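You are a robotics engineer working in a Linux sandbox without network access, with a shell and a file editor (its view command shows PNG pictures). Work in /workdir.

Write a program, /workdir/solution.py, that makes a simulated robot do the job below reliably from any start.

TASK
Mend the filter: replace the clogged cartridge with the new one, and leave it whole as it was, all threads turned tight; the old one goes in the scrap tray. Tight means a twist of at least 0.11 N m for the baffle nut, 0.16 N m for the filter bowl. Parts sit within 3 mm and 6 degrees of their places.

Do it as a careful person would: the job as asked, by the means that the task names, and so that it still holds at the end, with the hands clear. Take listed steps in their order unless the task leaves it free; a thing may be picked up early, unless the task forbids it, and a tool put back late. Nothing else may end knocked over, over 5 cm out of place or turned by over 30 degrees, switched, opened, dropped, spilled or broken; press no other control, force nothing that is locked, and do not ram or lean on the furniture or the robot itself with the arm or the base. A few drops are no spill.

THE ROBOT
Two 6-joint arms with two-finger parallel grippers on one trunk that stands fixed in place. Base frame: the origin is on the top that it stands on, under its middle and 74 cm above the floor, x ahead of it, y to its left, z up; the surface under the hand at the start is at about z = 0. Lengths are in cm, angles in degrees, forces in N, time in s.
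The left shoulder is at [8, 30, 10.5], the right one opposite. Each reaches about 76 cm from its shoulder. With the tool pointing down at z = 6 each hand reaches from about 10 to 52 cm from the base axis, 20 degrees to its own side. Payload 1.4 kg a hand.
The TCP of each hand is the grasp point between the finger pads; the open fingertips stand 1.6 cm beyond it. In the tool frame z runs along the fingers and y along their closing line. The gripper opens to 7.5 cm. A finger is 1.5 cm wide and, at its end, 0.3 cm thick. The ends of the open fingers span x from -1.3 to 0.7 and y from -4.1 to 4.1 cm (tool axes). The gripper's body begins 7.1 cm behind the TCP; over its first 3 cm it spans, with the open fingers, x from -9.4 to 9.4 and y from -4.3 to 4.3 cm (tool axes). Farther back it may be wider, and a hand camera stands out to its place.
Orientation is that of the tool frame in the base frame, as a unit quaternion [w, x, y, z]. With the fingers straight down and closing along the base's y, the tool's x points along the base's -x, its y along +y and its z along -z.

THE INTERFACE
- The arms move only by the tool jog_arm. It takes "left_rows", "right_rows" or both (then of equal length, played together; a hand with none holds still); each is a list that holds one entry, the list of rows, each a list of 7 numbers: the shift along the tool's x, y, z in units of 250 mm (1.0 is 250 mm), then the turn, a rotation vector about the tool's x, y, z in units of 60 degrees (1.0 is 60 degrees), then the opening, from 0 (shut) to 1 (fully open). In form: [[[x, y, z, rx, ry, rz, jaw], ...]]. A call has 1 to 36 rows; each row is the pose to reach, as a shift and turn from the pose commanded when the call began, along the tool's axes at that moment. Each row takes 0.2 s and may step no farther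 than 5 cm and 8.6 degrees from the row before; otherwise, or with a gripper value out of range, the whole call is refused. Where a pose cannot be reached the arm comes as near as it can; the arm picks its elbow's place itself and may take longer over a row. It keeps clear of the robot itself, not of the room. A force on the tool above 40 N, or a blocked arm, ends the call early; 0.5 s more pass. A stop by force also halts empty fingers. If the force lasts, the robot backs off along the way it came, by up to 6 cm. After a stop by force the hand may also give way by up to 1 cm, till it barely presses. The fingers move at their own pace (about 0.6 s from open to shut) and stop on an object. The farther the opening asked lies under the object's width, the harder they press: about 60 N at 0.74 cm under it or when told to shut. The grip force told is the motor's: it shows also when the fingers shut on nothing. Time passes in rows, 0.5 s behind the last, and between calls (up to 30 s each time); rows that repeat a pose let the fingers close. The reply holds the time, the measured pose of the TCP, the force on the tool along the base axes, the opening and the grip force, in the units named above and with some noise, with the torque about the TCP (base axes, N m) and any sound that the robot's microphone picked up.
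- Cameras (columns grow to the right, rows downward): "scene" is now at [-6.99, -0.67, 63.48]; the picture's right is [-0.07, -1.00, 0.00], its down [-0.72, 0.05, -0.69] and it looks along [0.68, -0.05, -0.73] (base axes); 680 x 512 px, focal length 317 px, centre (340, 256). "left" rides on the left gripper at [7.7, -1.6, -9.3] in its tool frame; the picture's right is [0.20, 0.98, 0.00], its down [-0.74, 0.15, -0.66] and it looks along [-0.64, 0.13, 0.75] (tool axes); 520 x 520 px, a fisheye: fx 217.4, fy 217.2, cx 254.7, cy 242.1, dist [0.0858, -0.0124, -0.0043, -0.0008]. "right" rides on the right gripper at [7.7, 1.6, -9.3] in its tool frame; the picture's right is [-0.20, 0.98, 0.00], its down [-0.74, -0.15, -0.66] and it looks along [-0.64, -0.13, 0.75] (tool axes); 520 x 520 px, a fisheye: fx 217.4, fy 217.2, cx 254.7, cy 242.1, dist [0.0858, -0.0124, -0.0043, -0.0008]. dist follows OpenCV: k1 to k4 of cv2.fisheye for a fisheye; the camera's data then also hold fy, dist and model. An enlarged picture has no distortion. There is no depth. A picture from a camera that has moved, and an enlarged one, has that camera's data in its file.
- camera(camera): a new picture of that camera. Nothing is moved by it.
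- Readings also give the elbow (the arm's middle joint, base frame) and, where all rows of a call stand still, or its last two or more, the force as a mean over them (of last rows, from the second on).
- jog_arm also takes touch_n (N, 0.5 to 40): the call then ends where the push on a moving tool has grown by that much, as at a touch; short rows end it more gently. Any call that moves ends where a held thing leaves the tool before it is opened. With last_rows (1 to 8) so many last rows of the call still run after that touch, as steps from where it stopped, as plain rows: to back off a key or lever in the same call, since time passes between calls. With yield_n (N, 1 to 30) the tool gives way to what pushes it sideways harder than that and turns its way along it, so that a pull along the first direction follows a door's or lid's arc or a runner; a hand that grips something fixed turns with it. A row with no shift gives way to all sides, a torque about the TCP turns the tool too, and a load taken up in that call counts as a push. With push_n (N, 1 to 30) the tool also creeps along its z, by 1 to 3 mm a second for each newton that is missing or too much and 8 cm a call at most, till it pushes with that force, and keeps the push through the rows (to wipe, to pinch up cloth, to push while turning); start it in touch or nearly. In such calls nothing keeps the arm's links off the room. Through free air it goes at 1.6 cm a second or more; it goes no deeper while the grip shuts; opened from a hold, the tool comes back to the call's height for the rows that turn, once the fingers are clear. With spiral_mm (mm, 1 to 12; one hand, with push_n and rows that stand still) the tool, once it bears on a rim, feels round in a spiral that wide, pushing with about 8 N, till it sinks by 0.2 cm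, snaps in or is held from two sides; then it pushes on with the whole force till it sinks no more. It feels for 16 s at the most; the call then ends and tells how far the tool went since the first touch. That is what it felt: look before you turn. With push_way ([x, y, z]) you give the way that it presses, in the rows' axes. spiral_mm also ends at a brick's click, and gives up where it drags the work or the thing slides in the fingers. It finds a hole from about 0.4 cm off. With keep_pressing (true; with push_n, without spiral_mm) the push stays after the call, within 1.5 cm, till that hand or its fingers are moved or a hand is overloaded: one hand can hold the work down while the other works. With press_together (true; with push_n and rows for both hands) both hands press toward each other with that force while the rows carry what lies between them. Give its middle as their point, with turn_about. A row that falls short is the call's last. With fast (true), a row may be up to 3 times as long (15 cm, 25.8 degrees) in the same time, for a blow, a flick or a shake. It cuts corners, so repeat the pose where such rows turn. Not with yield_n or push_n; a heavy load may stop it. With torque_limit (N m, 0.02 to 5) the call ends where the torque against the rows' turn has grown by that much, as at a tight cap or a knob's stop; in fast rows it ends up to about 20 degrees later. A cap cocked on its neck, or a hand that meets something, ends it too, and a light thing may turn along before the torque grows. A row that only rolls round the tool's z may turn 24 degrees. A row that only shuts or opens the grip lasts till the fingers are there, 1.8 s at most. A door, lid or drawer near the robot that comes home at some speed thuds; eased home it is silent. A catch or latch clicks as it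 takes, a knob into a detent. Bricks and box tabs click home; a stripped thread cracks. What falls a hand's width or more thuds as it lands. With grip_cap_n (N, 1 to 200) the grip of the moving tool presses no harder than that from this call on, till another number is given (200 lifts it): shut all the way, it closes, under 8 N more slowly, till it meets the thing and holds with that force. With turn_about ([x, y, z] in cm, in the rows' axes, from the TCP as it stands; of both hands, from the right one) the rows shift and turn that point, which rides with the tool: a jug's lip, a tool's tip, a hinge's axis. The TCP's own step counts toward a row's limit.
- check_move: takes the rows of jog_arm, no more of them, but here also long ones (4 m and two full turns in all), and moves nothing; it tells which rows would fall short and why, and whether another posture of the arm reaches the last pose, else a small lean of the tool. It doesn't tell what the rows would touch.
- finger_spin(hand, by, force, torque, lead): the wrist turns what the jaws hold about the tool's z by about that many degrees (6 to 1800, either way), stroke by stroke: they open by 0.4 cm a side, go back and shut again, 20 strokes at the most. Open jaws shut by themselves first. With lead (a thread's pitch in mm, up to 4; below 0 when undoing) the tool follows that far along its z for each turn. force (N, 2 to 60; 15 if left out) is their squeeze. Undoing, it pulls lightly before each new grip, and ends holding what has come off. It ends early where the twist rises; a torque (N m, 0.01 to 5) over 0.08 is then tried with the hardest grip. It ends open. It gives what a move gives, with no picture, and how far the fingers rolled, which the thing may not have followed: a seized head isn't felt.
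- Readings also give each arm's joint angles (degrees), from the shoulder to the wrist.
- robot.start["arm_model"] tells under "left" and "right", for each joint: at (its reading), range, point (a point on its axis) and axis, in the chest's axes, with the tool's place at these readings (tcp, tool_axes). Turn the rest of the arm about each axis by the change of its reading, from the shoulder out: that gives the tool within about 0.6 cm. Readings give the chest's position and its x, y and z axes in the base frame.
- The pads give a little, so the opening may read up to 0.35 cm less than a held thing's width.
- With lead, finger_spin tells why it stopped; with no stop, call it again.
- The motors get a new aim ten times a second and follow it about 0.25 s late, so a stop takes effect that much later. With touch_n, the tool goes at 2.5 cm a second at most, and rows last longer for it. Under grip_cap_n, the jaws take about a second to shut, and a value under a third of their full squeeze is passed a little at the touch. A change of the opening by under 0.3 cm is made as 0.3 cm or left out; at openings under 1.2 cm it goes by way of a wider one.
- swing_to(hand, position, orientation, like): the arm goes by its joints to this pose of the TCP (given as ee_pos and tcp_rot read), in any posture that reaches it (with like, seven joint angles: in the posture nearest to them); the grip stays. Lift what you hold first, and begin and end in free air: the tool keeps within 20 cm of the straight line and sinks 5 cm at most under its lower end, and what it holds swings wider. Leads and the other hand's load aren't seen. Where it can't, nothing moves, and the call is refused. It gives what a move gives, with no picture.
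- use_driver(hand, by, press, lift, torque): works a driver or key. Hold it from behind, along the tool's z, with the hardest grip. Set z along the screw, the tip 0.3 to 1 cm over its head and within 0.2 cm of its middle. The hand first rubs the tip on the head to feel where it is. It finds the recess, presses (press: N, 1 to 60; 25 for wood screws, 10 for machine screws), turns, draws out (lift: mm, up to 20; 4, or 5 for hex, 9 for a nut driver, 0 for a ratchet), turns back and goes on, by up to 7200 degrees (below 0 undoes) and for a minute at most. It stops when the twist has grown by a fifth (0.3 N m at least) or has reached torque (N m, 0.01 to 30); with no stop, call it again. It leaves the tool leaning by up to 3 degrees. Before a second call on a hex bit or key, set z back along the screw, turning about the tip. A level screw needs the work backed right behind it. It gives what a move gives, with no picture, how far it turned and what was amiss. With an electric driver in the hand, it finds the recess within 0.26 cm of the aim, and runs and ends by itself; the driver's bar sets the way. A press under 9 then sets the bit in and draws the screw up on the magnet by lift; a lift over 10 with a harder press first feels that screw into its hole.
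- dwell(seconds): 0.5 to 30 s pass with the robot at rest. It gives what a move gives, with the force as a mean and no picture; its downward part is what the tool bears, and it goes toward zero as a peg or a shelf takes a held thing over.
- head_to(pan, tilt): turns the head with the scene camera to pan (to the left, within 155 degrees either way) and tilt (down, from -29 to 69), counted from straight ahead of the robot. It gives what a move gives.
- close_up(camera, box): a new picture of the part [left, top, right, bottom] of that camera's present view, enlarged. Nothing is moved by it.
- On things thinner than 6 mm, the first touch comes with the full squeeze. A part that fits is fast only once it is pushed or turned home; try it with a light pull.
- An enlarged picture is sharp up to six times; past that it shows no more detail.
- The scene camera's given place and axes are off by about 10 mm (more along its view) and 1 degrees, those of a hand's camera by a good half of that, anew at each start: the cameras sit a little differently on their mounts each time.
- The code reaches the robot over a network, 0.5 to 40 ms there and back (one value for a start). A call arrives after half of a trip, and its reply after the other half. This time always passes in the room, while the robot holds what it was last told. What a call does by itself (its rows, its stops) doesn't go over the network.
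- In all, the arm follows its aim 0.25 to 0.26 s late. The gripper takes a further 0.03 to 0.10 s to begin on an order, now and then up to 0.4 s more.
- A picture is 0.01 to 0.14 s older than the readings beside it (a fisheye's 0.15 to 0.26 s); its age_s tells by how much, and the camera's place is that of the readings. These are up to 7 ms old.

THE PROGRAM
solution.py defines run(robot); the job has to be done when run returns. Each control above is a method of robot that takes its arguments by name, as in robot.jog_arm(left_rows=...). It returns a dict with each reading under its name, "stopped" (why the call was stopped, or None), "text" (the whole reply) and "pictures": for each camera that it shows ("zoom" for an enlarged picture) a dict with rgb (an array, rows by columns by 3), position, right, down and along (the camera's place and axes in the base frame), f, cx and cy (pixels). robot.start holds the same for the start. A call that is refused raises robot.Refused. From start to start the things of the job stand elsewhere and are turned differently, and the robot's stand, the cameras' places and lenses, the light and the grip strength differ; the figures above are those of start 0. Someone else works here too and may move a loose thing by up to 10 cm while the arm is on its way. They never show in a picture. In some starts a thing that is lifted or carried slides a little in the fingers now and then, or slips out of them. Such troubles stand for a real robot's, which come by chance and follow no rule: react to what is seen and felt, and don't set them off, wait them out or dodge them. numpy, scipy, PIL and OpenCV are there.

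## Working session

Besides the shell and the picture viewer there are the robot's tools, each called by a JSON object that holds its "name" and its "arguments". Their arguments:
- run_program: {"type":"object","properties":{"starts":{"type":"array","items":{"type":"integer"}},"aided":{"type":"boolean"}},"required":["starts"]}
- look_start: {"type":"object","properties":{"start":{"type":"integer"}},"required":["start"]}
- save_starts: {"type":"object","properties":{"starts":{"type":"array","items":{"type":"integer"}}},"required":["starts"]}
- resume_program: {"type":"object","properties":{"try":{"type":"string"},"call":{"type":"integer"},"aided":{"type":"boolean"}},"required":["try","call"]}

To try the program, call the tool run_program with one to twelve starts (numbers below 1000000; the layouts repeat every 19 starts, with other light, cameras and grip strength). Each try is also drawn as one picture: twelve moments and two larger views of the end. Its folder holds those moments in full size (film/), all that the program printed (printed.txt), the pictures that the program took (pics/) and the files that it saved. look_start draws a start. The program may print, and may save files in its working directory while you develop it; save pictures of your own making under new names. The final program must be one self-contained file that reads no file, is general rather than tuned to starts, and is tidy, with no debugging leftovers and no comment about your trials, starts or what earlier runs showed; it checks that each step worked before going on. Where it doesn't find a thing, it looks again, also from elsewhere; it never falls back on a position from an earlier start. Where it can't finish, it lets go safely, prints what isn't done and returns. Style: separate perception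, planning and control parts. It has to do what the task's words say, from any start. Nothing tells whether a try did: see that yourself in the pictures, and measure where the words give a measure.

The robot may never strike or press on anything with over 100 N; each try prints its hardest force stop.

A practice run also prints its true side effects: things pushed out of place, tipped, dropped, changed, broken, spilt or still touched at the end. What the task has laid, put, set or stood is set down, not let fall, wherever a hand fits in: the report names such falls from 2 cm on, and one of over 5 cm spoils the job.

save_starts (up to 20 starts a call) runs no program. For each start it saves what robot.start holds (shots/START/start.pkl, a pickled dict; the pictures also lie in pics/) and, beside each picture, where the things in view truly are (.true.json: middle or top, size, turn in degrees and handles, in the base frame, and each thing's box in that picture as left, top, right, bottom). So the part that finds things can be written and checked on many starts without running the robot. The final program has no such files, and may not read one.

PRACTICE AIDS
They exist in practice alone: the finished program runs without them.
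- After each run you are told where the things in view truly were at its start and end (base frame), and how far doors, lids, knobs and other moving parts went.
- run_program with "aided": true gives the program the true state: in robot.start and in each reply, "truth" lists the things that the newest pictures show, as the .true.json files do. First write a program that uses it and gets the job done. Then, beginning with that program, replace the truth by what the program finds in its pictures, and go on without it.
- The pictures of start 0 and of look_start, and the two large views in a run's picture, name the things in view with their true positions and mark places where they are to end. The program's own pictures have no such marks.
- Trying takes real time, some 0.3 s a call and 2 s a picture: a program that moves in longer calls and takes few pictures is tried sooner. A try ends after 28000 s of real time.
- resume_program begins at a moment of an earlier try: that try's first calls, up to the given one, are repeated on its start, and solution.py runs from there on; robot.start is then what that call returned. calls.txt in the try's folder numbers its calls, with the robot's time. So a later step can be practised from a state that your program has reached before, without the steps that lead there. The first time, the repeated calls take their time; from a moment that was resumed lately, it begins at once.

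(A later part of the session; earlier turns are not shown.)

```bash
cd /workdir && ls -la . src dev runs && cat src/a_head.py src/b_view.py
```

```text
.:
total 72
drwxr-xr-x  9 agent agent  4096 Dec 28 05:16 .
drwxr-xr-x 22 root  root   4096 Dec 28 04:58 ..
drwxr-xr-x  2 agent agent  4096 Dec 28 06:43 __pycache__
drwxr-xr-x  2 agent agent  4096 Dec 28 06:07 dev
drwxr-xr-x  2 agent agent  4096 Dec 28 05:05 pics
drwxr-xr-x 19 agent agent  4096 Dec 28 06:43 runs
drwxr-xr-x 61 agent agent  4096 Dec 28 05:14 shots
-rw-r--r--  1 agent agent 35095 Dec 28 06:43 solution.py
drwxr-xr-x  2 agent agent  4096 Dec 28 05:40 src
drwxr-xr-x  3 agent agent  4096 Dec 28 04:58 start0

dev:
total 8028
drwxr-xr-x 2 agent agent    4096 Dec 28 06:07 .
drwxr-xr-x 9 agent agent    4096 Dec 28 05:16 ..
-rw-r--r-- 1 agent agent 8116767 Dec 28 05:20 Z5.pkl
-rw-r--r-- 1 agent agent    2765 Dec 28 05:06 board.py
-rwxr-xr-x 1 agent agent     139 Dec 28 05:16 build.sh
-rw-r--r-- 1 agent agent    1567 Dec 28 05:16 exp1.py
-rw-r--r-- 1 agent agent    1762 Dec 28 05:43 exp2.py
-rw-r--r-- 1 agent agent    1053 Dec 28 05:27 exp3.py
-rw-r--r-- 1 agent agent     943 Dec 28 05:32 exp4.py
-rw-r--r-- 1 agent agent    1751 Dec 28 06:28 exp5.py
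-rw-r--r-- 1 agent agent    1313 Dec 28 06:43 exp6.py
-rw-r--r-- 1 agent agent    3989 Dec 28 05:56 exp_base.py
-rw-r--r-- 1 agent agent    1952 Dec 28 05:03 kin.py
-rw-r--r-- 1 agent agent     625 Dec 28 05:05 mont.py
-rw-r--r-- 1 agent agent     429 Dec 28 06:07 showlog.py
-rw-r--r-- 1 agent agent     605 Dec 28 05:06 t1.py
-rw-r--r-- 1 agent agent     669 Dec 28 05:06 t2.py
-rw-r--r-- 1 agent agent    1378 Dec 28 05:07 t3.py
-rw-r--r-- 1 agent agent    3361 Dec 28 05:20 t4.py
-rw-r--r-- 1 agent agent     832 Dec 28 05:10 t5.py
-rw-r--r-- 1 agent agent    2552 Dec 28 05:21 t6.py
-rw-r--r-- 1 agent agent    1679 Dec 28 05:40 t7.py
-rw-r--r-- 1 agent agent    1067 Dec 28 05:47 t8.py
-rw-r--r-- 1 agent agent     487 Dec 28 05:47 t9.py
-rw-r--r-- 1 agent agent    2670 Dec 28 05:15 tips.py
-rw-r--r-- 1 agent agent    1991 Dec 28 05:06 vis.py

runs:
total 76
drwxr-xr-x 19 agent agent 4096 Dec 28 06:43 .
drwxr-xr-x  9 agent agent 4096 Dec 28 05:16 ..
drwxr-xr-x  4 agent agent 4096 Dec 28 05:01 002_start0
drwxr-xr-x  4 agent agent 4096 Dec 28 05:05 003_start1
drwxr-xr-x  4 agent agent 4096 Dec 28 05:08 004_start5
drwxr-xr-x  4 agent agent 4096 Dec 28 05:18 007_start5
drwxr-xr-x  4 agent agent 4096 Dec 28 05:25 008_start5
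drwxr-xr-x  4 agent agent 4096 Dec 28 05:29 009_start5
drwxr-xr-x  4 agent agent 4096 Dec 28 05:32 010_start5
drwxr-xr-x  4 agent agent 4096 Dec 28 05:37 011_start5
drwxr-xr-x  4 agent agent 4096 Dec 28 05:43 012_start5
drwxr-xr-x  4 agent agent 4096 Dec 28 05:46 013_start5
drwxr-xr-x  4 agent agent 4096 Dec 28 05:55 014_start5
drwxr-xr-x  4 agent agent 4096 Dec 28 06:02 015_start5
drwxr-xr-x  4 agent agent 4096 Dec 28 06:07 016_start5
drwxr-xr-x  4 agent agent 4096 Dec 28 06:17 017_start5
drwxr-xr-x  4 agent agent 4096 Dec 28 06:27 018_start5
drwxr-xr-x  4 agent agent 4096 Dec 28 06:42 019_start5
drwxr-xr-x  4 agent agent 4096 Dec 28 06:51 020_start5

src:
total 48
drwxr-xr-x 2 agent agent  4096 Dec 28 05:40 .
drwxr-xr-x 9 agent agent  4096 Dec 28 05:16 ..
-rw-r--r-- 1 agent agent  2541 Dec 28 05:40 a_head.py
-rw-r--r-- 1 agent agent 10040 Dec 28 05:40 b_view.py
-rw-r--r-- 1 agent agent  4489 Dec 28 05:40 c_part.py
-rw-r--r-- 1 agent agent  3347 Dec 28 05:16 d_arm.py
-rw-r--r-- 1 agent agent  1585 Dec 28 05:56 dbg.py
-rw-r--r-- 1 agent agent  6040 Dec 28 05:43 e_hand.py
"""Replaces the clogged cartridge of the air filter on the service board.

Lengths are in cm and angles in degrees unless a name says otherwise.  Poses are
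4 x 4 matrices in the board frame: its origin lies on the table under the filter,
x runs to the board's far edge and z up.
"""
from dataclasses import dataclass

import cv2
import numpy as np
from scipy.ndimage import gaussian_filter, map_coordinates
from scipy.spatial.transform import Rotation

BOARD_HALF = (11.0, 25.0)
BOARD_TOP = 0.8
FULL_OPENING = 7.5
FINGERTIP = np.array([0.52, 3.9, 1.44])   # the corner of an open finger that its camera sees
FINGER_SECTIONS = [(1.7, -0.7, 0.45), (-1.0, -3.2, 1.4), (-3.2, -6.0, 2.2), (-5.4, -9.5, 2.9)]   # z, back x, thickness
UP = np.array([0.0, 0.0, 1.0])


class Trouble(Exception):
    """A step of the job that did not work."""


# ---------------------------------------------------------------- geometry

def rotation(rotvec):
    return cv2.Rodrigues(np.asarray(rotvec, float))[0]


def rotvec_of(matrix):
    return Rotation.from_matrix(matrix[:3, :3]).as_rotvec()


def pose(position=(0, 0, 0), axes=None):
    matrix = np.eye(4)
    matrix[:3, 3] = position
    if axes is not None:
        matrix[:3, :3] = axes
    return matrix


def inverse(matrix):
    return pose(-matrix[:3, 3] @ matrix[:3, :3], matrix[:3, :3].T)


def transform(matrix, points):
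    return np.asarray(points, float) @ matrix[:3, :3].T + matrix[:3, 3]


def unit(vectors):
    return vectors / np.maximum(np.linalg.norm(vectors, axis=-1, keepdims=True), 1e-12)


def nudged(matrix, step):
    """The pose shifted by step[:3] and turned in place by step[3:] (radians)."""
    return pose(matrix[:3, 3] + step[:3], rotation(step[3:]) @ matrix[:3, :3])


def difference(goal, start):
    """The step that nudges start to goal."""
    return np.r_[goal[:3, 3] - start[:3, 3], rotvec_of(goal[:3, :3] @ start[:3, :3].T)]


def raised(matrix, height):
    return pose(height * UP) @ matrix


def turned(matrix, point, rotvec_deg):
    """The pose turned about an axis through a point."""
    turn = rotation(np.radians(rotvec_deg))
    return pose(point - turn @ point, turn) @ matrix


def tool_pose(position, yaw, lean=0.0):
    """Fingers down, the camera behind the heading yaw, the tips leaning out along it."""
    axes = rotation(np.radians(yaw) * UP) @ np.diag([-1.0, 1.0, -1.0])
    return pose(position, axes @ rotation([0.0, -np.radians(lean), 0.0]))


def cross_matrix(v):
    return np.array([[0, -v[2], v[1]], [v[2], 0, -v[0]], [-v[1], v[0], 0]])


# -------------------------------------------------------------- perception

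class View:
    """A picture with its camera's model and pose."""

    def __init__(self, picture, camera_pose=None):
        self.rgb = picture["rgb"]
        self.focal = np.array([picture["f"], picture.get("fy", picture["f"])])
        self.centre = np.array([picture["cx"], picture["cy"]]) - 0.5
        self.dist = picture.get("dist")
        axes = np.array([picture["right"], picture["down"], picture["along"]]).T
        self.told = pose(picture["position"], Rotation.from_matrix(axes).as_matrix())
        self.pose = self.told if camera_pose is None else camera_pose
        self.smooth = gaussian_filter(self.rgb.astype(np.float32), (0.8, 0.8, 0)) + 4
        self.hidden = cv2.dilate(np.uint8(self.smooth.max(axis=-1) < 5), np.ones((7, 7))) > 0

    def pixels(self, in_camera):
        if self.dist is None:
            flat = in_camera[..., :2] / np.maximum(in_camera[..., 2:], 1e-3)
        else:
            radius = np.hypot(in_camera[..., 0], in_camera[..., 1]) + 1e-9
            angle = np.arctan2(radius, in_camera[..., 2])
            bend = np.polyval([*self.dist[::-1], 1.0], np.minimum(angle, 1.4) ** 2)
            flat = in_camera[..., :2] * (angle * bend / radius)[..., None]
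        return flat * self.focal + self.centre

    def project(self, points, camera_pose=None):
        camera_pose = self.pose if camera_pose is None else camera_pose
        return self.pixels(transform(inverse(camera_pose), points))

    def sample(self, pixels):
        """Smoothed colours at these pixels; black outside the picture."""
        where = [pixels[..., 1], pixels[..., 0]]
        return np.stack([map_coordinates(self.smooth[..., c], where, order=1, cval=4.0)
                         for c in range(3)], axis=-1)

    def hide_fingers(self, tool, opening):
        """Leaves the part of the picture that the hand's own fingers cover out of all fits."""
        mask = np.zeros(self.hidden.shape, np.uint8)
        for side in (-1, 1):
            sections = [[(x, side * (opening / 2 + y), z) for x in (back, 0.8) for y in (-0.1, thick)]
                        for z, back, thick in FINGER_SECTIONS]
            for near, far in zip(sections, sections[1:]):
                pixels = np.clip(self.project(transform(tool, near + far)), -4000, 4000)
                cv2.fillConvexPoly(mask, cv2.convexHull(np.int32(np.round(pixels))), 1)
        self.hidden |= mask > 0

    def resample(self, points):
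        """The picture as it falls on a grid of points."""
        pixels = self.project(points).astype(np.float32)
        return cv2.remap(self.smooth, pixels[..., 0], pixels[..., 1], cv2.INTER_LINEAR,
                         borderValue=(4, 4, 4))


def warmth(colours):
    """About 0 on the board, below -0.4 on the blue table, above 0.7 on the yellow tray."""
    return np.log(colours[..., 0] / colours[..., 2])


def plane_grid(centre, half_x, half_y, height, step):
    x, y = np.meshgrid(np.arange(-half_x, half_x + step / 2, step),
                       np.arange(-half_y, half_y + step / 2, step), indexing="ij")
    return np.stack([centre[0] + x, centre[1] + y, np.full_like(x, height)], axis=-1)


def board_outline(step=0.5):
    """Points along the board's top edges, and the outward direction at each."""
    points, outward = [], []
    for axis in (0, 1):
        along = np.arange(-BOARD_HALF[1 - axis] + 0.5, BOARD_HALF[1 - axis] - 0.4, step)
        for sign in (-1, 1):
            edge = np.full((len(along), 3), BOARD_TOP)
            edge[:, axis], edge[:, 1 - axis] = sign * BOARD_HALF[axis], along
            points.append(edge)
            outward.append(np.tile(sign * np.eye(3)[axis], (len(along), 1)))
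    return np.vstack(points), np.vstack(outward)


def image_normals(view, points, outward, tangents):
    """Where edge points fall in the picture, and the outward normal of the edge there."""
    pixels = view.project(points)
    along = unit(view.project(points + 0.01 * tangents) - pixels)
    normals = np.c_[along[:, 1], -along[:, 0]]
    away = ((view.project(points + 0.01 * outward) - pixels) * normals).sum(axis=1)
    return pixels, normals * np.where(away < 0, -1.0, 1.0)[:, None]


def peak_offsets(strength, offsets):
    """For each row: the offset of its highest peak, between samples, and that peak's height."""
    rows = np.arange(len(strength))
    best = strength[:, 1:-1].argmax(axis=1) + 1
    before, top, after = (strength[rows, best + k] for k in (-1, 0, 1))
    shift = 0.5 * (before - after) / np.minimum(before - 2 * top + after, -1e-6)
    is_peak = (before > 0) & (after > 0) & (top >= before) & (top >= after)
    return offsets[best] + np.clip(shift, -1, 1) * (offsets[1] - offsets[0]), top * is_peak


def robust_step(residuals, size, scale, stiffness):
    """One Gauss-Newton step that discounts outliers; also the residuals and the information."""
    now = residuals(np.zeros(size))
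    slopes = np.array([(residuals(1e-4 * e) - now) / 1e-4 for e in np.eye(size)]).T
    weights = 1 / (1 + (now / scale) ** 2)
    information = slopes.T @ (slopes * weights[:, None]) + np.diag(stiffness)
    return -np.linalg.solve(information, slopes.T @ (weights * now)), now, information


def locate_camera(view, reach):
    """Sets the view's pose from the board's edges, sought up to reach pixels away.

    Returns the covariance of that pose, or None if the edges were not found.
    """
    points, outward = board_outline()
    tangents = np.cross(UP, outward)
    spans = [span for span in (36, 24, 14, 8) if span <= reach] + [5, 3, 3]
    for span in spans:
        pixels, normals = image_normals(view, points, outward, tangents)
        offsets = np.arange(-span - 4, span + 4.1, 0.5)
        colours = view.sample(pixels[:, None] + offsets[:, None] * normals[:, None])
        tint, lit = warmth(colours), colours.max(axis=-1) > 22
        inner, outer = tint[:, :-12], tint[:, 12:]
        is_rim = ((inner > -0.25) & (inner < 0.5) & (outer < inner - 0.22)
                  & lit[:, :-12] & lit[:, 12:])
        fall = (colours[:, 5:-7, 0] - colours[:, 7:-5, 0]) * is_rim
        found, height = peak_offsets(fall, offsets[6:-6])
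        seen = height > 4
        if seen.sum() < 40:
            return None
        targets = (pixels + found[:, None] * normals)[seen]

        def misses(step):
            moved = view.project(points[seen], nudged(view.pose, step))
            return ((moved - targets) * normals[seen]).sum(axis=1)

        for scale in (span / 2, span / 4, span / 8):
            step, miss, information = robust_step(misses, 6, scale, [1] * 3 + [100] * 3)
            view.pose = nudged(view.pose, step)
    if (np.abs(miss) < 0.5).sum() < max(40, 0.6 * seen.sum()):
        return None
    return 0.3 ** 2 * np.linalg.inv(information)


def find_board(view):
    """The board's pose in the robot's base frame, from a picture of the scene camera."""
    step, centre = 0.5, (36.0, 0.0)
    tint = np.clip(warmth(view.resample(plane_grid(centre, 40, 60, BOARD_TOP, step))), -0.5, -0.1)
    points, outward = board_outline()
    best = (-np.inf, None)
    for yaw in np.arange(-30, 31, 3):
        turn = rotation(np.radians(yaw) * UP)
        kernel = np.zeros((101, 131), np.float32)
        for side in (-1, 1):
            cells = np.round((points + side * outward) @ turn.T / step).astype(int)
            np.add.at(kernel, (cells[:, 0] + 50, cells[:, 1] + 65), -side)
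        score = cv2.filter2D(tint, -1, kernel)
        i, j = np.unravel_index(score.argmax(), score.shape)
        if score[i, j] > best[0]:
            best = (score[i, j], pose([centre[0] - 40 + i * step, -60 + j * step, 0], turn))
    view.pose = inverse(best[1]) @ view.told
    if locate_camera(view, 14) is None:
        return None
    tilted = view.told @ inverse(view.pose)
    sight = tilted[:3, 3] - view.told[:3, 3]
    foot = view.told[:3, 3] - sight * view.told[2, 3] / sight[2]
    return pose(foot, rotation(np.arctan2(tilted[1, 0], tilted[0, 0]) * UP))


def find_camera_mount(view):
    """The hand camera's pose on the tool, from the tips of the open fingers.

    The view's pose must be the nominal mount.  Returns None if the tips do not agree.
    """
    camera, middle = view.pose[:3, 3], FINGERTIP * [1, 0, 1]
    across = np.array([0.0, 1.0, 0.0])
    onward = np.cross(across, unit((middle - camera) * [1, 0, 1]))
    a, b = np.meshgrid(np.arange(-256, 256) * 0.025, np.arange(80, -88, -1) * 0.025)
    grid = middle + a[..., None] * across + b[..., None] * onward
    brightness = view.resample(grid).max(axis=-1)
    sights = []
    for half in (np.s_[:, :256], np.s_[:, 256:]):
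        patch = brightness[half]
        level = (np.percentile(patch[-25:], 12) + np.median(patch[:70])) / 2
        for _ in range(2):
            dark = cv2.morphologyEx(np.uint8(patch < level), cv2.MORPH_OPEN, np.ones((5, 5)))
            count, labels = cv2.connectedComponents(dark)
            sizes = np.bincount(labels[-1], minlength=count)[1:]
            if not sizes.any():
                return None
            rows, columns = np.nonzero(labels == sizes.argmax() + 1)
            top = rows.min()
            tip, shank = rows < top + 8, (rows > top + 10) & (rows < top + 25)
            column = int(columns[tip].mean())
            if top < 15 or not shank.any() or not 15 <= column <= 240:
                return None
            level = (np.median(patch[rows[shank], columns[shank]])
                     + np.median(patch[top - 14:top - 5, column - 15:column + 15])) / 2
        sights.append(unit(grid[half][rows[tip], columns[tip]].mean(axis=0) - camera))
    tips = [FINGERTIP * [1, -1, 1], FINGERTIP]
    crosswise = [np.eye(3) - np.outer(sight, sight) for sight in sights]
    place = np.linalg.solve(sum(crosswise), sum(m @ tip for m, tip in zip(crosswise, tips)))
    if np.linalg.norm(crosswise[0] @ (place - tips[0])) > 0.09 or np.linalg.norm(place - camera) > 3:
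        return None
    return pose(place, view.pose[:3, :3])
```

```bash
cd /workdir && cat src/c_part.py src/d_arm.py src/e_hand.py src/dbg.py
```

```text
def brightness(colours):
    return np.log(colours.sum(axis=-1))


@dataclass(frozen=True, eq=False)
class Part:
    """A round part as a stack of cylinders (radius, foot, top) on its own z axis."""
    name: str
    cylinders: tuple
    likeness: object        # a measure of colours that is higher on the part than around it
    bore: float = 0.0       # the radius of a hole in its top that shows as an edge

    @property
    def radius(self):
        return max(radius for radius, _, _ in self.cylinders)

    @property
    def height(self):
        return max(top for _, _, top in self.cylinders)

    def outline(self, eyes):
        """The silhouette seen from each eye: points, and the outward direction at each."""
        points, outward = [], []
        bearing = np.arctan2(eyes[:, 1:2], eyes[:, 0:1])
        distance, level = np.hypot(eyes[:, 1:2], eyes[:, 0:1]), eyes[:, 2:]
        spread = np.linspace(-0.94, 0.94, 16)

        def add(radius, angles, heights, sideways, upward):
            angles, heights, upward = np.broadcast_arrays(bearing + angles, heights, upward)
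            cos, sin = np.cos(angles), np.sin(angles)
            points.append(np.stack([radius * cos, radius * sin, heights], axis=-1))
            outward.append(np.stack([sideways * cos, sideways * sin, upward], axis=-1))

        for radius, foot, top in self.cylinders:
            graze = np.arccos(np.minimum(radius / distance, 0.999))
            for side in (-1, 1):
                count = int(np.clip(6 * (top - foot) / radius, 1, 12))
                add(radius, side * graze, foot + (top - foot) * (np.arange(count) + 0.5) / count, 1, 0)
            for height, upward in ((foot, -1), (top, 1)):
                is_cap_seen = upward * (level - height) > 0
                add(radius, np.where(is_cap_seen, np.pi + spread * (np.pi - graze), spread * graze),
                    height, 1, upward)
        if self.bore:
            add(self.bore, np.linspace(0, 2 * np.pi, 16, endpoint=False), self.height, -1, 0)
        return np.concatenate(points, axis=1), np.concatenate(outward, axis=1)


GUARD = Part("bowl guard", ((2.6, 0.0, 5.8),), lambda colours: -warmth(colours) / 0.5)


def outline_scores(view, part, poses, gap):
    """For each pose of the part: how well its outline shows, from -1 to 1.

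    The colours are compared gap centimetres inside and outside the outline.
    """
    to_camera = inverse(view.pose) @ poses
    turns, shifts = to_camera[:, :3, :3], to_camera[:, :3, 3]
    points, outward = part.outline(-np.einsum("nij,ni->nj", turns, shifts))
    points = points @ turns.transpose(0, 2, 1) + shifts[:, None]
    outward, sight = outward @ turns.transpose(0, 2, 1), unit(points)
    outward = unit(outward - sight * (outward * sight).sum(axis=-1, keepdims=True))
    inside, outside = (view.pixels(points + side * gap * outward).astype(np.float32) for side in (-1, 1))
    likeness = part.likeness(view.smooth)
    likeness[view.hidden] = np.nan
    inside, outside = (cv2.remap(likeness, pixels, None, cv2.INTER_LINEAR, borderValue=np.nan)
                       for pixels in (inside, outside))
    contrast = np.tanh(inside - outside)
    seen = np.isfinite(contrast).sum(axis=1)
    return np.nansum(contrast, axis=1) / np.maximum(seen, 0.5 * contrast.shape[1])


def fit_part(view, part, start, spans, pivot=(0, 0, 0)):
    """The pose near start where the part's outline shows best, and its score.

    spans tells how far it may lie off along its x, y and z and be tilted about its x and y.
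    """
    spans = np.array(spans, float)
    lever = np.array([1, 1, 1, *[np.radians(part.height / 2)] * 2])
    chance = np.random.default_rng(0)
    steps = chance.uniform(-1, 1, (600, 5)) * spans
    for gap in (0.3, 0.2, 0.14, 0.1, 0.08, 0.06, 0.06, 0.06):
        poses = np.tile(np.eye(4), (len(steps), 1, 1))
        poses[:, :3, :3] = Rotation.from_rotvec(np.c_[steps[:, 3:], 0 * steps[:, 0]], degrees=True).as_matrix()
        poses[:, :3, 3] = steps[:, :3] + pivot - poses[:, :3, :3] @ pivot
        poses = start @ poses
        scores = outline_scores(view, part, poses, gap)
        order = np.argsort(-scores)
        best = steps[order[:24]]
        scatter = np.cov(best.T) + np.diag((spans > 0) * (0.15 * gap / lever) ** 2)
        fresh = best[chance.integers(0, 12, 300)] + chance.multivariate_normal(np.zeros(5), scatter, 300)
        steps = np.vstack([best, np.clip(fresh, -spans, spans)])
    return poses[order[0]], scores[order[0]]

# ---------------------------------------------------------------- planning

class Kinematics:
    """One arm's joints, placed in the board frame."""

    MOVING = [0, 1, 3, 4, 5, 6]

    def __init__(self, model, chest):
        self.home = np.radians(model["at"])[self.MOVING]
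        self.low, self.high = np.radians(model["range"])[self.MOVING].T
        self.points = transform(chest, model["point"])[self.MOVING]
        self.axes = unit(np.array(model["axis"])[self.MOVING] @ chest[:3, :3].T)
        tool_axes = Rotation.from_matrix(np.array(model["tool_axes"]).T).as_matrix()
        self.tool = chest @ pose(model["tcp"], tool_axes)

    def forward(self, joints):
        """The tool's pose and the Jacobian at these joint angles (radians)."""
        link, points, axes = np.eye(4), np.empty((6, 3)), np.empty((6, 3))
        for i, (point, axis) in enumerate(zip(self.points, self.axes)):
            points[i], axes[i] = transform(link, point), link[:3, :3] @ axis
            turn = rotation(axis * (joints[i] - self.home[i]))
            link = link @ pose(point - turn @ point, turn)
        tool = link @ self.tool
        return tool, np.vstack([np.cross(axes, tool[:3, 3] - points).T, axes.T])

    def solve(self, goal, joints):
        """The joint angles for a pose, from a guess and without regard to their ranges."""
        weights = np.array([1, 1, 1, 20, 20, 20])
        for _ in range(40):
            tool, jacobian = self.forward(joints)
            miss, jacobian = difference(goal, tool) * weights, jacobian * weights[:, None]
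            if np.linalg.norm(miss) < 0.01:
                return joints
            step = jacobian.T @ np.linalg.solve(jacobian @ jacobian.T + 0.3 * np.eye(6), miss)
            joints = joints + step * min(1.0, 0.5 / np.abs(step).max())
        return None


class PoseError:
    """How far the tool truly lies from its reading: a Gaussian process over the postures."""

    def __init__(self):
        self.fixes = []
        self.weights = None

    @staticmethod
    def features(tool, jacobian):
        """How the tool's pose answers to errors of the joints and of the arm's stand."""
        stand = np.block([[np.eye(3), -cross_matrix(tool[:3, 3])], [np.zeros((3, 3)), np.eye(3)]])
        return jacobian, stand * [1.5, 1.5, 0.3, 0.005, 0.005, 0.02]

    @staticmethod
    def kernel(a, b):
        (joints_a, (arm_a, stand_a), moves_a), (joints_b, (arm_b, stand_b), moves_b) = a, b
        gap = np.degrees(np.linalg.norm(joints_a - joints_b))
        spread = (2.0 ** 2 + 0.5 ** 2 * np.exp(-0.5 * (gap / 60) ** 2)
                  + 0.2 ** 2 * np.exp(-0.5 * (gap / 20) ** 2) * 0.85 ** abs(moves_a - moves_b))
        return spread * np.radians(1) ** 2 * arm_a @ arm_b.T + stand_a @ stand_b.T

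    def learn(self, state, error, covariance):
        self.fixes = self.fixes[-29:] + [(state, error, covariance)]
        gram = np.block([[self.kernel(a[0], b[0]) + (a[2] if a is b else 0) for b in self.fixes]
                         for a in self.fixes])
        errors = np.concatenate([fix[1] for fix in self.fixes])
        self.weights = np.linalg.solve(gram, errors).reshape(-1, 6)

    def predict(self, state):
        if not self.fixes:
            return np.zeros(6)
        return sum(self.kernel(state, fix[0]) @ w for fix, w in zip(self.fixes, self.weights))


# ----------------------------------------------------------------- control

class Link:
    """Calls the robot and keeps its latest readings."""

    def __init__(self, robot):
        self.robot = robot
        self.readings = dict(robot.start)

    def call(self, control, **arguments):
        reply = getattr(self.robot, control)(**arguments)
        self.readings.update(reply)
        return reply


class Hand:
    """One arm, steered by where its camera says the tool truly is."""

    def __init__(self, link, side, board):
        self.link, self.side = link, side
        self.from_base = inverse(board)
        start = link.robot.start
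        chest = pose(start["chest position"], np.array(start["chest axes"]).T)
        self.arm = Kinematics(start["arm_model"][side], self.from_base @ chest)
        self.error = PoseError()
        self.moves = 0
        self.opening = FULL_OPENING
        self.mount = inverse(self.read_pose()) @ self.from_base @ View(start["pictures"][side]).told
        self.aim = self.read_pose()

    def reading(self, name):
        return self.link.readings[f"{self.side}_{name}"]

    def joints(self):
        return np.radians(self.reading("joint angles"))[Kinematics.MOVING]

    def read_pose(self):
        w, x, y, z = self.reading("tcp_rot")
        return self.from_base @ pose(self.reading("ee_pos"), Rotation.from_quat([x, y, z, w]).as_matrix())

    def state(self, joints):
        return joints, PoseError.features(*self.arm.forward(joints)), self.moves

    def pose(self):
        """Where the tool truly is."""
        return nudged(self.read_pose(), self.error.predict(self.state(self.joints())))

    def reading_for(self, goal, joints):
        """The reading and the joint angles at which the tool is truly at the goal."""
        for _ in range(2):
            reading = nudged(goal, -self.error.predict(self.state(joints)))
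            solved = self.arm.solve(reading, joints)
            if solved is None:
                return reading, None
            joints = solved
        return reading, joints

    def picture(self):
        return self.link.call("camera", camera=self.side)["pictures"][self.side]

    def close_up(self, box):
        reply = self.link.call("close_up", camera=self.side, box=[int(v) for v in box])
        return reply["pictures"]["zoom"]

    def look(self):
        """Takes a picture and learns from the board in it where the tool truly is."""
        view = View(self.picture(), self.pose() @ self.mount)
        covariance = locate_camera(view, 36 if len(self.error.fixes) < 2 else 8)
        if covariance is None:
            view.pose = self.pose() @ self.mount
            view.located = False
            return view
        tool = view.pose @ inverse(self.mount)
        lever = np.eye(6)
        lever[:3, 3:] = -cross_matrix(tool[:3, 3] - view.pose[:3, 3])
        noise = lever @ covariance @ lever.T + np.diag([0.015] * 3 + [0.001] * 3) ** 2
        error = difference(tool, self.read_pose())
        surprise = error - self.error.predict(self.state(self.joints()))
        debug("fix", "surprise", show(surprise), "sd", np.sqrt(np.diag(noise))[:3].round(2))
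        view.located = len(self.error.fixes) < 1 or np.linalg.norm(surprise[:3]) < 1.2
        if view.located:
            self.error.learn(self.state(self.joints()), error, noise)
        else:
            view.pose = self.pose() @ self.mount
        return view

    def calibrate_mount(self):
        mount = find_camera_mount(View(self.close_up([135, 150, 375, 290]), self.mount))
        if mount is not None:
            debug("mount", (mount - self.mount)[:3, 3].round(2))
            self.mount = mount
        return mount is not None

    def play(self, readings, opening=None, hold=2, **options):
        """Sends the tool through these poses of its reading, counted from its present aim."""
        if opening is not None:
            self.opening = opening
        rows = []
        for reading in readings:
            step = inverse(self.aim) @ reading
            rows.append([*map(float, step[:3, 3] / 25), *map(float, np.degrees(rotvec_of(step)) / 60),
                         self.opening / FULL_OPENING])
        rows += rows[-1:] * min(hold, 36 - len(rows))
        reply = self.link.call("jog_arm", **{f"{self.side}_rows": [rows]}, **options)
        self.moves += 1
        self.aim = self.read_pose() if reply["stopped"] else readings[-1]
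        debug_play(self, rows, readings, reply, options)
        return reply

    def move(self, *goals, stride=2.0, opening=None, hold=2, free=True, **options):
        """Moves the tool on straight lines through true poses."""
        if free and np.linalg.norm(self.reading("ft_force")) < 7:
            self.aim = self.read_pose()
        joints = self.joints()
        start = nudged(self.aim, self.error.predict(self.state(joints)))
        readings = []
        for goal in goals:
            step = difference(goal, start)
            count = int(max(np.linalg.norm(step[:3]) / stride, np.degrees(np.linalg.norm(step[3:])) / 6)) + 1
            for k in range(1, count + 1):
                reading, solved = self.reading_for(nudged(start, step * k / count), joints)
                joints = joints if solved is None else solved
                readings.append(reading)
            start = goal
        for first in range(0, len(readings), 32):
            last = first + 32 >= len(readings)
            reply = self.play(readings[first:first + 32], opening, hold if last else 0, **options)
            if reply["stopped"]:
                break
        return reply

    def settle(self, goal, within=0.08, degrees=0.5, tries=4):
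        for _ in range(tries):
            miss = difference(goal, self.pose())
            if np.linalg.norm(miss[:3]) < within and np.degrees(np.linalg.norm(miss[3:])) < degrees:
                return
            self.move(goal)

    def set_jaws(self, opening, force=200, rows=1):
        return self.play([self.aim] * rows, opening, hold=0, grip_cap_n=force)


import pickle
LOG = []
def debug(*a):
    print(*a)
def show(step):
    return "[%.2f %.2f %.2f|%.1f %.1f %.1f]" % (*step[:3], *np.degrees(step[3:]))
def show_pose(m):
    yaw = np.degrees(np.arctan2(-m[0, 1], m[1, 1]))
    t = rotation(np.radians(-yaw) * UP) @ m[:3, 2]
    return "[%.2f %.2f %.2f y%.0f l%.0f s%.0f]" % (*m[:3, 3], yaw, np.degrees(np.arcsin(t[0])), np.degrees(np.arcsin(t[1])))
def truth(link, *names):
    tr = link.readings.get("truth") or []
    c = next((t["centre"] for t in tr if t["name"] == "filter service board"), None)
    if c is not None: link.origin = np.array([c[0], c[1], 0])
    out = {}
    for t in tr:
        if t["name"] in names and "centre" in t:
            out[t["name"]] = (np.array(t["centre"]) - link.origin, t["yaw"], t["tilt"])
            print("   TRUE", t["name"], (np.array(t["centre"]) - link.origin).round(2), "y", t["yaw"], "t", t["tilt"], t["foot_top_z"])
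    return out

def extras(reply):
    keep = [l for l in reply["text"].split("\n") if not l.startswith(("left_", "right_", "chest", "head pan", "left joints", "right joints", "t:", "stops so far"))]
    return " / ".join(keep)
def debug_play(h, rows, readings, reply, options):
    f = reply.get(h.side + "_mean force", h.reading("ft_force"))
    print(" ", h.side[0], "t%.0f" % reply["t"], len(rows), show_pose(h.pose()), "lag", show(difference(h.read_pose(), readings[-1])), "F %.0f %.0f %.1f" % tuple(f), "Tz", h.reading("torque")[2], "w", h.reading("gripper_width"), "%.0f" % h.reading("finger_force"), "j4 %.0f" % h.reading("joint angles")[4], extras(reply)[:150])
```

```bash
cd /workdir && cat dev/build.sh dev/exp_base.py dev/exp2.py dev/exp5.py dev/exp6.py
```

```text
#!/bin/bash
cd /workdir/src
cat [a-y]_*.py dbg.py "${@/#//workdir/dev/}" > /workdir/solution.py
python3 -m py_compile /workdir/solution.py

ALL = ("bowl guard", "filter bowl", "baffle nut", "cartridge", "clogged cartridge", "filter head")
def begin(robot):
    link = Link(robot)
    truth(link)
    board = find_board(View(robot.start["pictures"]["scene"]))
    hands = {}
    for side, sgn in (("left", 1), ("right", -1)):
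        hand = hands[side] = Hand(link, side, board)
        hand.move(tool_pose(hand.pose()[:3, 3] + [-3, 0, 5], 0, 20))
        hand.move(tool_pose([-13, sgn * 15, 17], 0, 15))
        print(hand.calibrate_mount())
        hand.look()
    return link, hands
def keep(link, hands):
    pickle.dump({s: (h.from_base, h.error.fixes, h.error.weights, h.mount, h.moves, h.opening, h.aim) for s, h in hands.items()}, open("state.pkl", "wb"))
def heading(hand, p):
    d = np.array(p)[:2] - hand.arm.points[0, :2]
    return np.degrees(np.arctan2(d[1], d[0]))
def snap(hand, name, box=(170, 110, 340, 280)):
    v = hand.look()
    z = hand.close_up(box)
    LOG.append(dict(name=name, fish={k: v_ for k, v_ in hand.link.readings["pictures"].items()}, view=v.rgb, pose=v.pose, zoom=z, tool=hand.pose(), mount=hand.mount, truth=hand.link.readings.get("truth"), origin=hand.link.origin, side=hand.side, width=hand.reading("gripper_width")))
    pickle.dump(LOG, open("log.pkl", "wb"))
    print("SNAP", name, show_pose(hand.pose()))
    return v

def spin(hand, **kw):
    r = hand.link.call("finger_spin", hand=hand.side, **kw)
    hand.aim = hand.read_pose(); hand.opening = hand.reading("gripper_width")
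    print("SPIN", kw, "t%.0f" % r["t"], show_pose(hand.pose()), "w", hand.reading("gripper_width"), hand.reading("finger_force"), hand.reading("torque"), extras(r))
    return r
def restore(robot, run, start):
    st = pickle.load(open(f"/workdir/runs/{run}/state.pkl", "rb"))
    s0 = pickle.load(open(f"/workdir/shots/{start}/start.pkl", "rb"))
    now = robot.start
    class R:  pass
    fake = R(); fake.start = s0
    link = Link(fake)
    hands = {}
    for s, (from_base, fixes, weights, mount, moves, opening, aim) in st.items():
        h = hands[s] = Hand(link, s, inverse(from_base))
        h.error.fixes, h.error.weights, h.mount, h.moves = fixes, weights, mount, moves
    link.robot = robot; link.readings.update(now)
    for h in hands.values():
        h.aim = h.read_pose(); h.opening = h.reading("gripper_width") if h.reading("finger_force") < 2 else 0
    import json
    tr = json.load(open(f"/workdir/shots/{start}/pics/000_scene.true.json"))
    tr = tr if isinstance(tr, list) else tr["things"]
    link.origin = np.array(next(t["centre"] for t in tr if t["name"] == "filter service board")) * [1, 1, 0]
    return link, hands
def back(p, heading_, d, up=0):
    return pose([-d * np.cos(np.radians(heading_)), -d * np.sin(np.radians(heading_)), up]) @ p
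def see(hand, part, start, spans, name="", zoom=None, pivot=(0,0,0)):
    pic = hand.picture() if zoom is None else hand.close_up(zoom)
    v = View(pic, hand.pose() @ hand.mount); v.hide_fingers(hand.pose(), hand.reading("gripper_width"))
    P, s = fit_part(v, part, start, spans, pivot)
    LOG.append(dict(name=name, pic=pic, tool=hand.pose(), mount=hand.mount, truth=hand.link.readings.get("truth"), origin=hand.link.origin, side=hand.side, width=hand.reading("gripper_width"), fit=P))
    pickle.dump(LOG, open("log.pkl", "wb"))
    print("SEE", name, part.name, show(difference(P, start)), "score %.2f" % s)
    return P
def both(link, plan, n=4, hold=2):
    args = {}
    for h, goal in plan:
        step = difference(goal, h.aim); rows = []
        for k in range(1, n + 1):
            st = inverse(h.aim) @ nudged(h.aim, step * k / n)
            rows.append([*map(float, st[:3, 3] / 25), *map(float, np.degrees(rotvec_of(st)) / 60), h.opening / FULL_OPENING])
        args[h.side + "_rows"] = [rows + rows[-1:] * hold]
    reply = link.call("jog_arm", **args)
    for h, goal in plan:
        h.aim = h.read_pose() if reply["stopped"] else goal
        debug_play(h, rows, [goal], reply, {})
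    return reply

def run(robot):
    link, hands = begin(robot)
    A, B = hands["left"], hands["right"]
    g = tool_pose([0, 0, 9.5], -70, 58)
    n = tool_pose([0, 0, 13.4], 110, 72) @ pose([0, 0, -0.3])
    seat = pose([0, 0, 5])
    B.move(tool_pose([-3, -10, 17], 80, 45)); B.look()
    B.move(back(n, 110, 3, 1))
    P = see(B, GUARD, seat, [1.2, 1.2, 1, 0, 0], "nipple far"); n1 = P @ inverse(seat) @ n
    B.move(n1, stride=1)
    P = see(B, GUARD, seat, [1.2, 1.2, 1, 0, 0], "nipple pre"); n1 = P @ inverse(seat) @ n
    B.settle(n1, 0.12, 1, 2)
    B.set_jaws(0, 25); B.picture(); truth(link, "filter head")
    A.move(tool_pose([-4, 10, 15], -50, 35)); A.look()
    A.move(back(g, -70, 5, 1))
    P = see(A, GUARD, seat, [1.2, 1.2, 1, 0, 0], "guard far"); g1 = P @ inverse(seat) @ g
    A.move(g1, stride=1)
    P = see(A, GUARD, seat, [1.2, 1.2, 1, 0, 0], "guard pre"); g1 = P @ inverse(seat) @ g
    A.settle(g1, 0.12, 1, 2); keep(link, hands)
    A.set_jaws(0)
    see(A, GUARD, seat, [1.2, 1.2, 1, 8, 8], "both"); truth(link, "filter head", "bowl guard")
    a0, b0 = A.read_pose(), B.read_pose()
    for k in range(1, 16):
        ea, eb = difference(a0, A.read_pose()), difference(b0, B.read_pose())
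        fa, fb = -A.reading("ft_force")[2], B.reading("ft_force")[2]
        ea[2] = 0.0 if k == 1 else 0.3
        eb[2] = -np.clip((fa + 6 - fb) * 0.15, 0, 1)
        both(link, [(A, nudged(A.aim, ea * [.7, .7, 1, .7, .7, .7])), (B, nudged(B.aim, eb * [.7, .7, 1, .7, .7, .7]))])
        A.picture(); t = truth(link, "filter head", "bowl guard")
        if "bowl guard" in t and t["bowl guard"][0][2] - t["filter head"][0][2] > 3.2: break
    see(A, GUARD, seat, [1.2, 1.2, 3, 8, 8], "pulled"); truth(link, "filter head", "bowl guard")
    keep(link, hands)
def yaw_of(m): return np.degrees(np.arctan2(-m[0, 1], m[1, 1]))
def arc(hand, z0, z1, y0, y1, lean, at=(0, 0), **kw):
    n = int(abs(y1 - y0) / 20) + 1
    return hand.move(*[tool_pose([*at, z0 + (z1 - z0) * k / n], y0 + (y1 - y0) * k / n, lean) for k in range(1, n + 1)], **kw)
def shot(hand, name, *names, box=(150, 100, 370, 320)):
    pic = hand.close_up(box)
    LOG.append(dict(name=name, pic=pic, tool=hand.pose(), mount=hand.mount, truth=hand.link.readings.get("truth"), origin=hand.link.origin, side=hand.side, width=hand.reading("gripper_width")))
    pickle.dump(LOG, open("log.pkl", "wb"))
    print("SHOT", name); return truth(hand.link, *names)
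G, BO, NU, OC, NC, HD = "bowl guard", "filter bowl", "baffle nut", "clogged cartridge", "cartridge", "filter head"
def tipped(p, depth): return p @ pose([0, 0, -depth])
def arc2(hand, z0, z1, y0, y1, lean, depth, at=(0, 0), **kw):
    n = int(abs(y1 - y0) / 20) + 1
    return hand.move(*[tipped(tool_pose([*at, z0 + (z1 - z0) * k / n], y0 + (y1 - y0) * k / n, lean), depth) for k in range(1, n + 1)], **kw)
def quiet():
    global debug_play, loud_play
    loud_play = debug_play
    debug_play = lambda *a: None
def loud():
    global debug_play
    debug_play = loud_play
def creep(A, z, lean, depth, limit, opening, force):
    for k in range(3):
        A.set_jaws(opening); arc2(A, z, z, yaw_of(A.pose()), 30, lean, depth); A.set_jaws(0, force)
        line = []
        for y in range(30, -90, -6):
            r = arc2(A, z, z, y, y - 6, lean, depth, free=False, hold=3)
            line.append("%.0f:%.2f" % (yaw_of(A.pose()), A.reading("torque")[2]) + (" " + extras(r) if extras(r) else ""))
            if A.reading("torque")[2] > limit: print(*line); return
        print(*line)

def run(robot):
    link, hands = restore(robot, "019_start5", 5)
    A, B = hands["left"], hands["right"]
    quiet()
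    shot(A, "start", NU, BO, HD)
    arc(A, 9.35, 9.4, -30, 20, 15, free=False); shot(A, "back", NU, BO, HD)
    arc(A, 9.4, 11, 20, 0, 15); shot(A, "up", NU, BO, HD)
    A.move(tool_pose([0, 0, 15.3], -30, 15), stride=1)
    p = tool_pose([5.3, 19.4, 5.2], -20, 15)
    A.move(raised(p, 10), raised(p, 1.0)); A.move(raised(p, -1), stride=0.5, touch_n=4)
    A.set_jaws(7.5); A.move(raised(p, 10)); A.move(tool_pose([0, 0, 15], -30, 15)); A.look(); shot(A, "nut", NU, HD)
    A.set_jaws(4); arc2(A, 13, 9.5, -30, 0, 15, 1.1)
    creep(A, 9.5, 15, 1.1, 0.36, 4, 30)
    shot(A, "nut tight", NU, HD)
    A.set_jaws(7.5); A.move(raised(A.pose(), 5)); A.move(tool_pose([0, 0, 15], -30, 15)); shot(A, "nut done", NU, HD)
    A.move(raised(p, 10)); A.move(p); A.settle(p); A.set_jaws(0, 25)
    q = tool_pose([0, 0, 8.7], -30, 15)
    A.move(raised(p, 10.5), raised(q, 6.5)); A.settle(raised(q, 6.3))
    A.move(raised(q, 1.5), stride=0.8); A.settle(raised(q, 1.2)); shot(A, "bowl low", NU, BO)
    loud()
    for dz in (1.0, 0.8, 0.6, 0.4, 0.2):
        A.move(raised(q, dz), free=False); shot(A, "bowl down", NU, BO)
    arc(A, 9.25, 9.2, -30, -90, 15, free=False); shot(A, "bowl turned", BO, NU)
```

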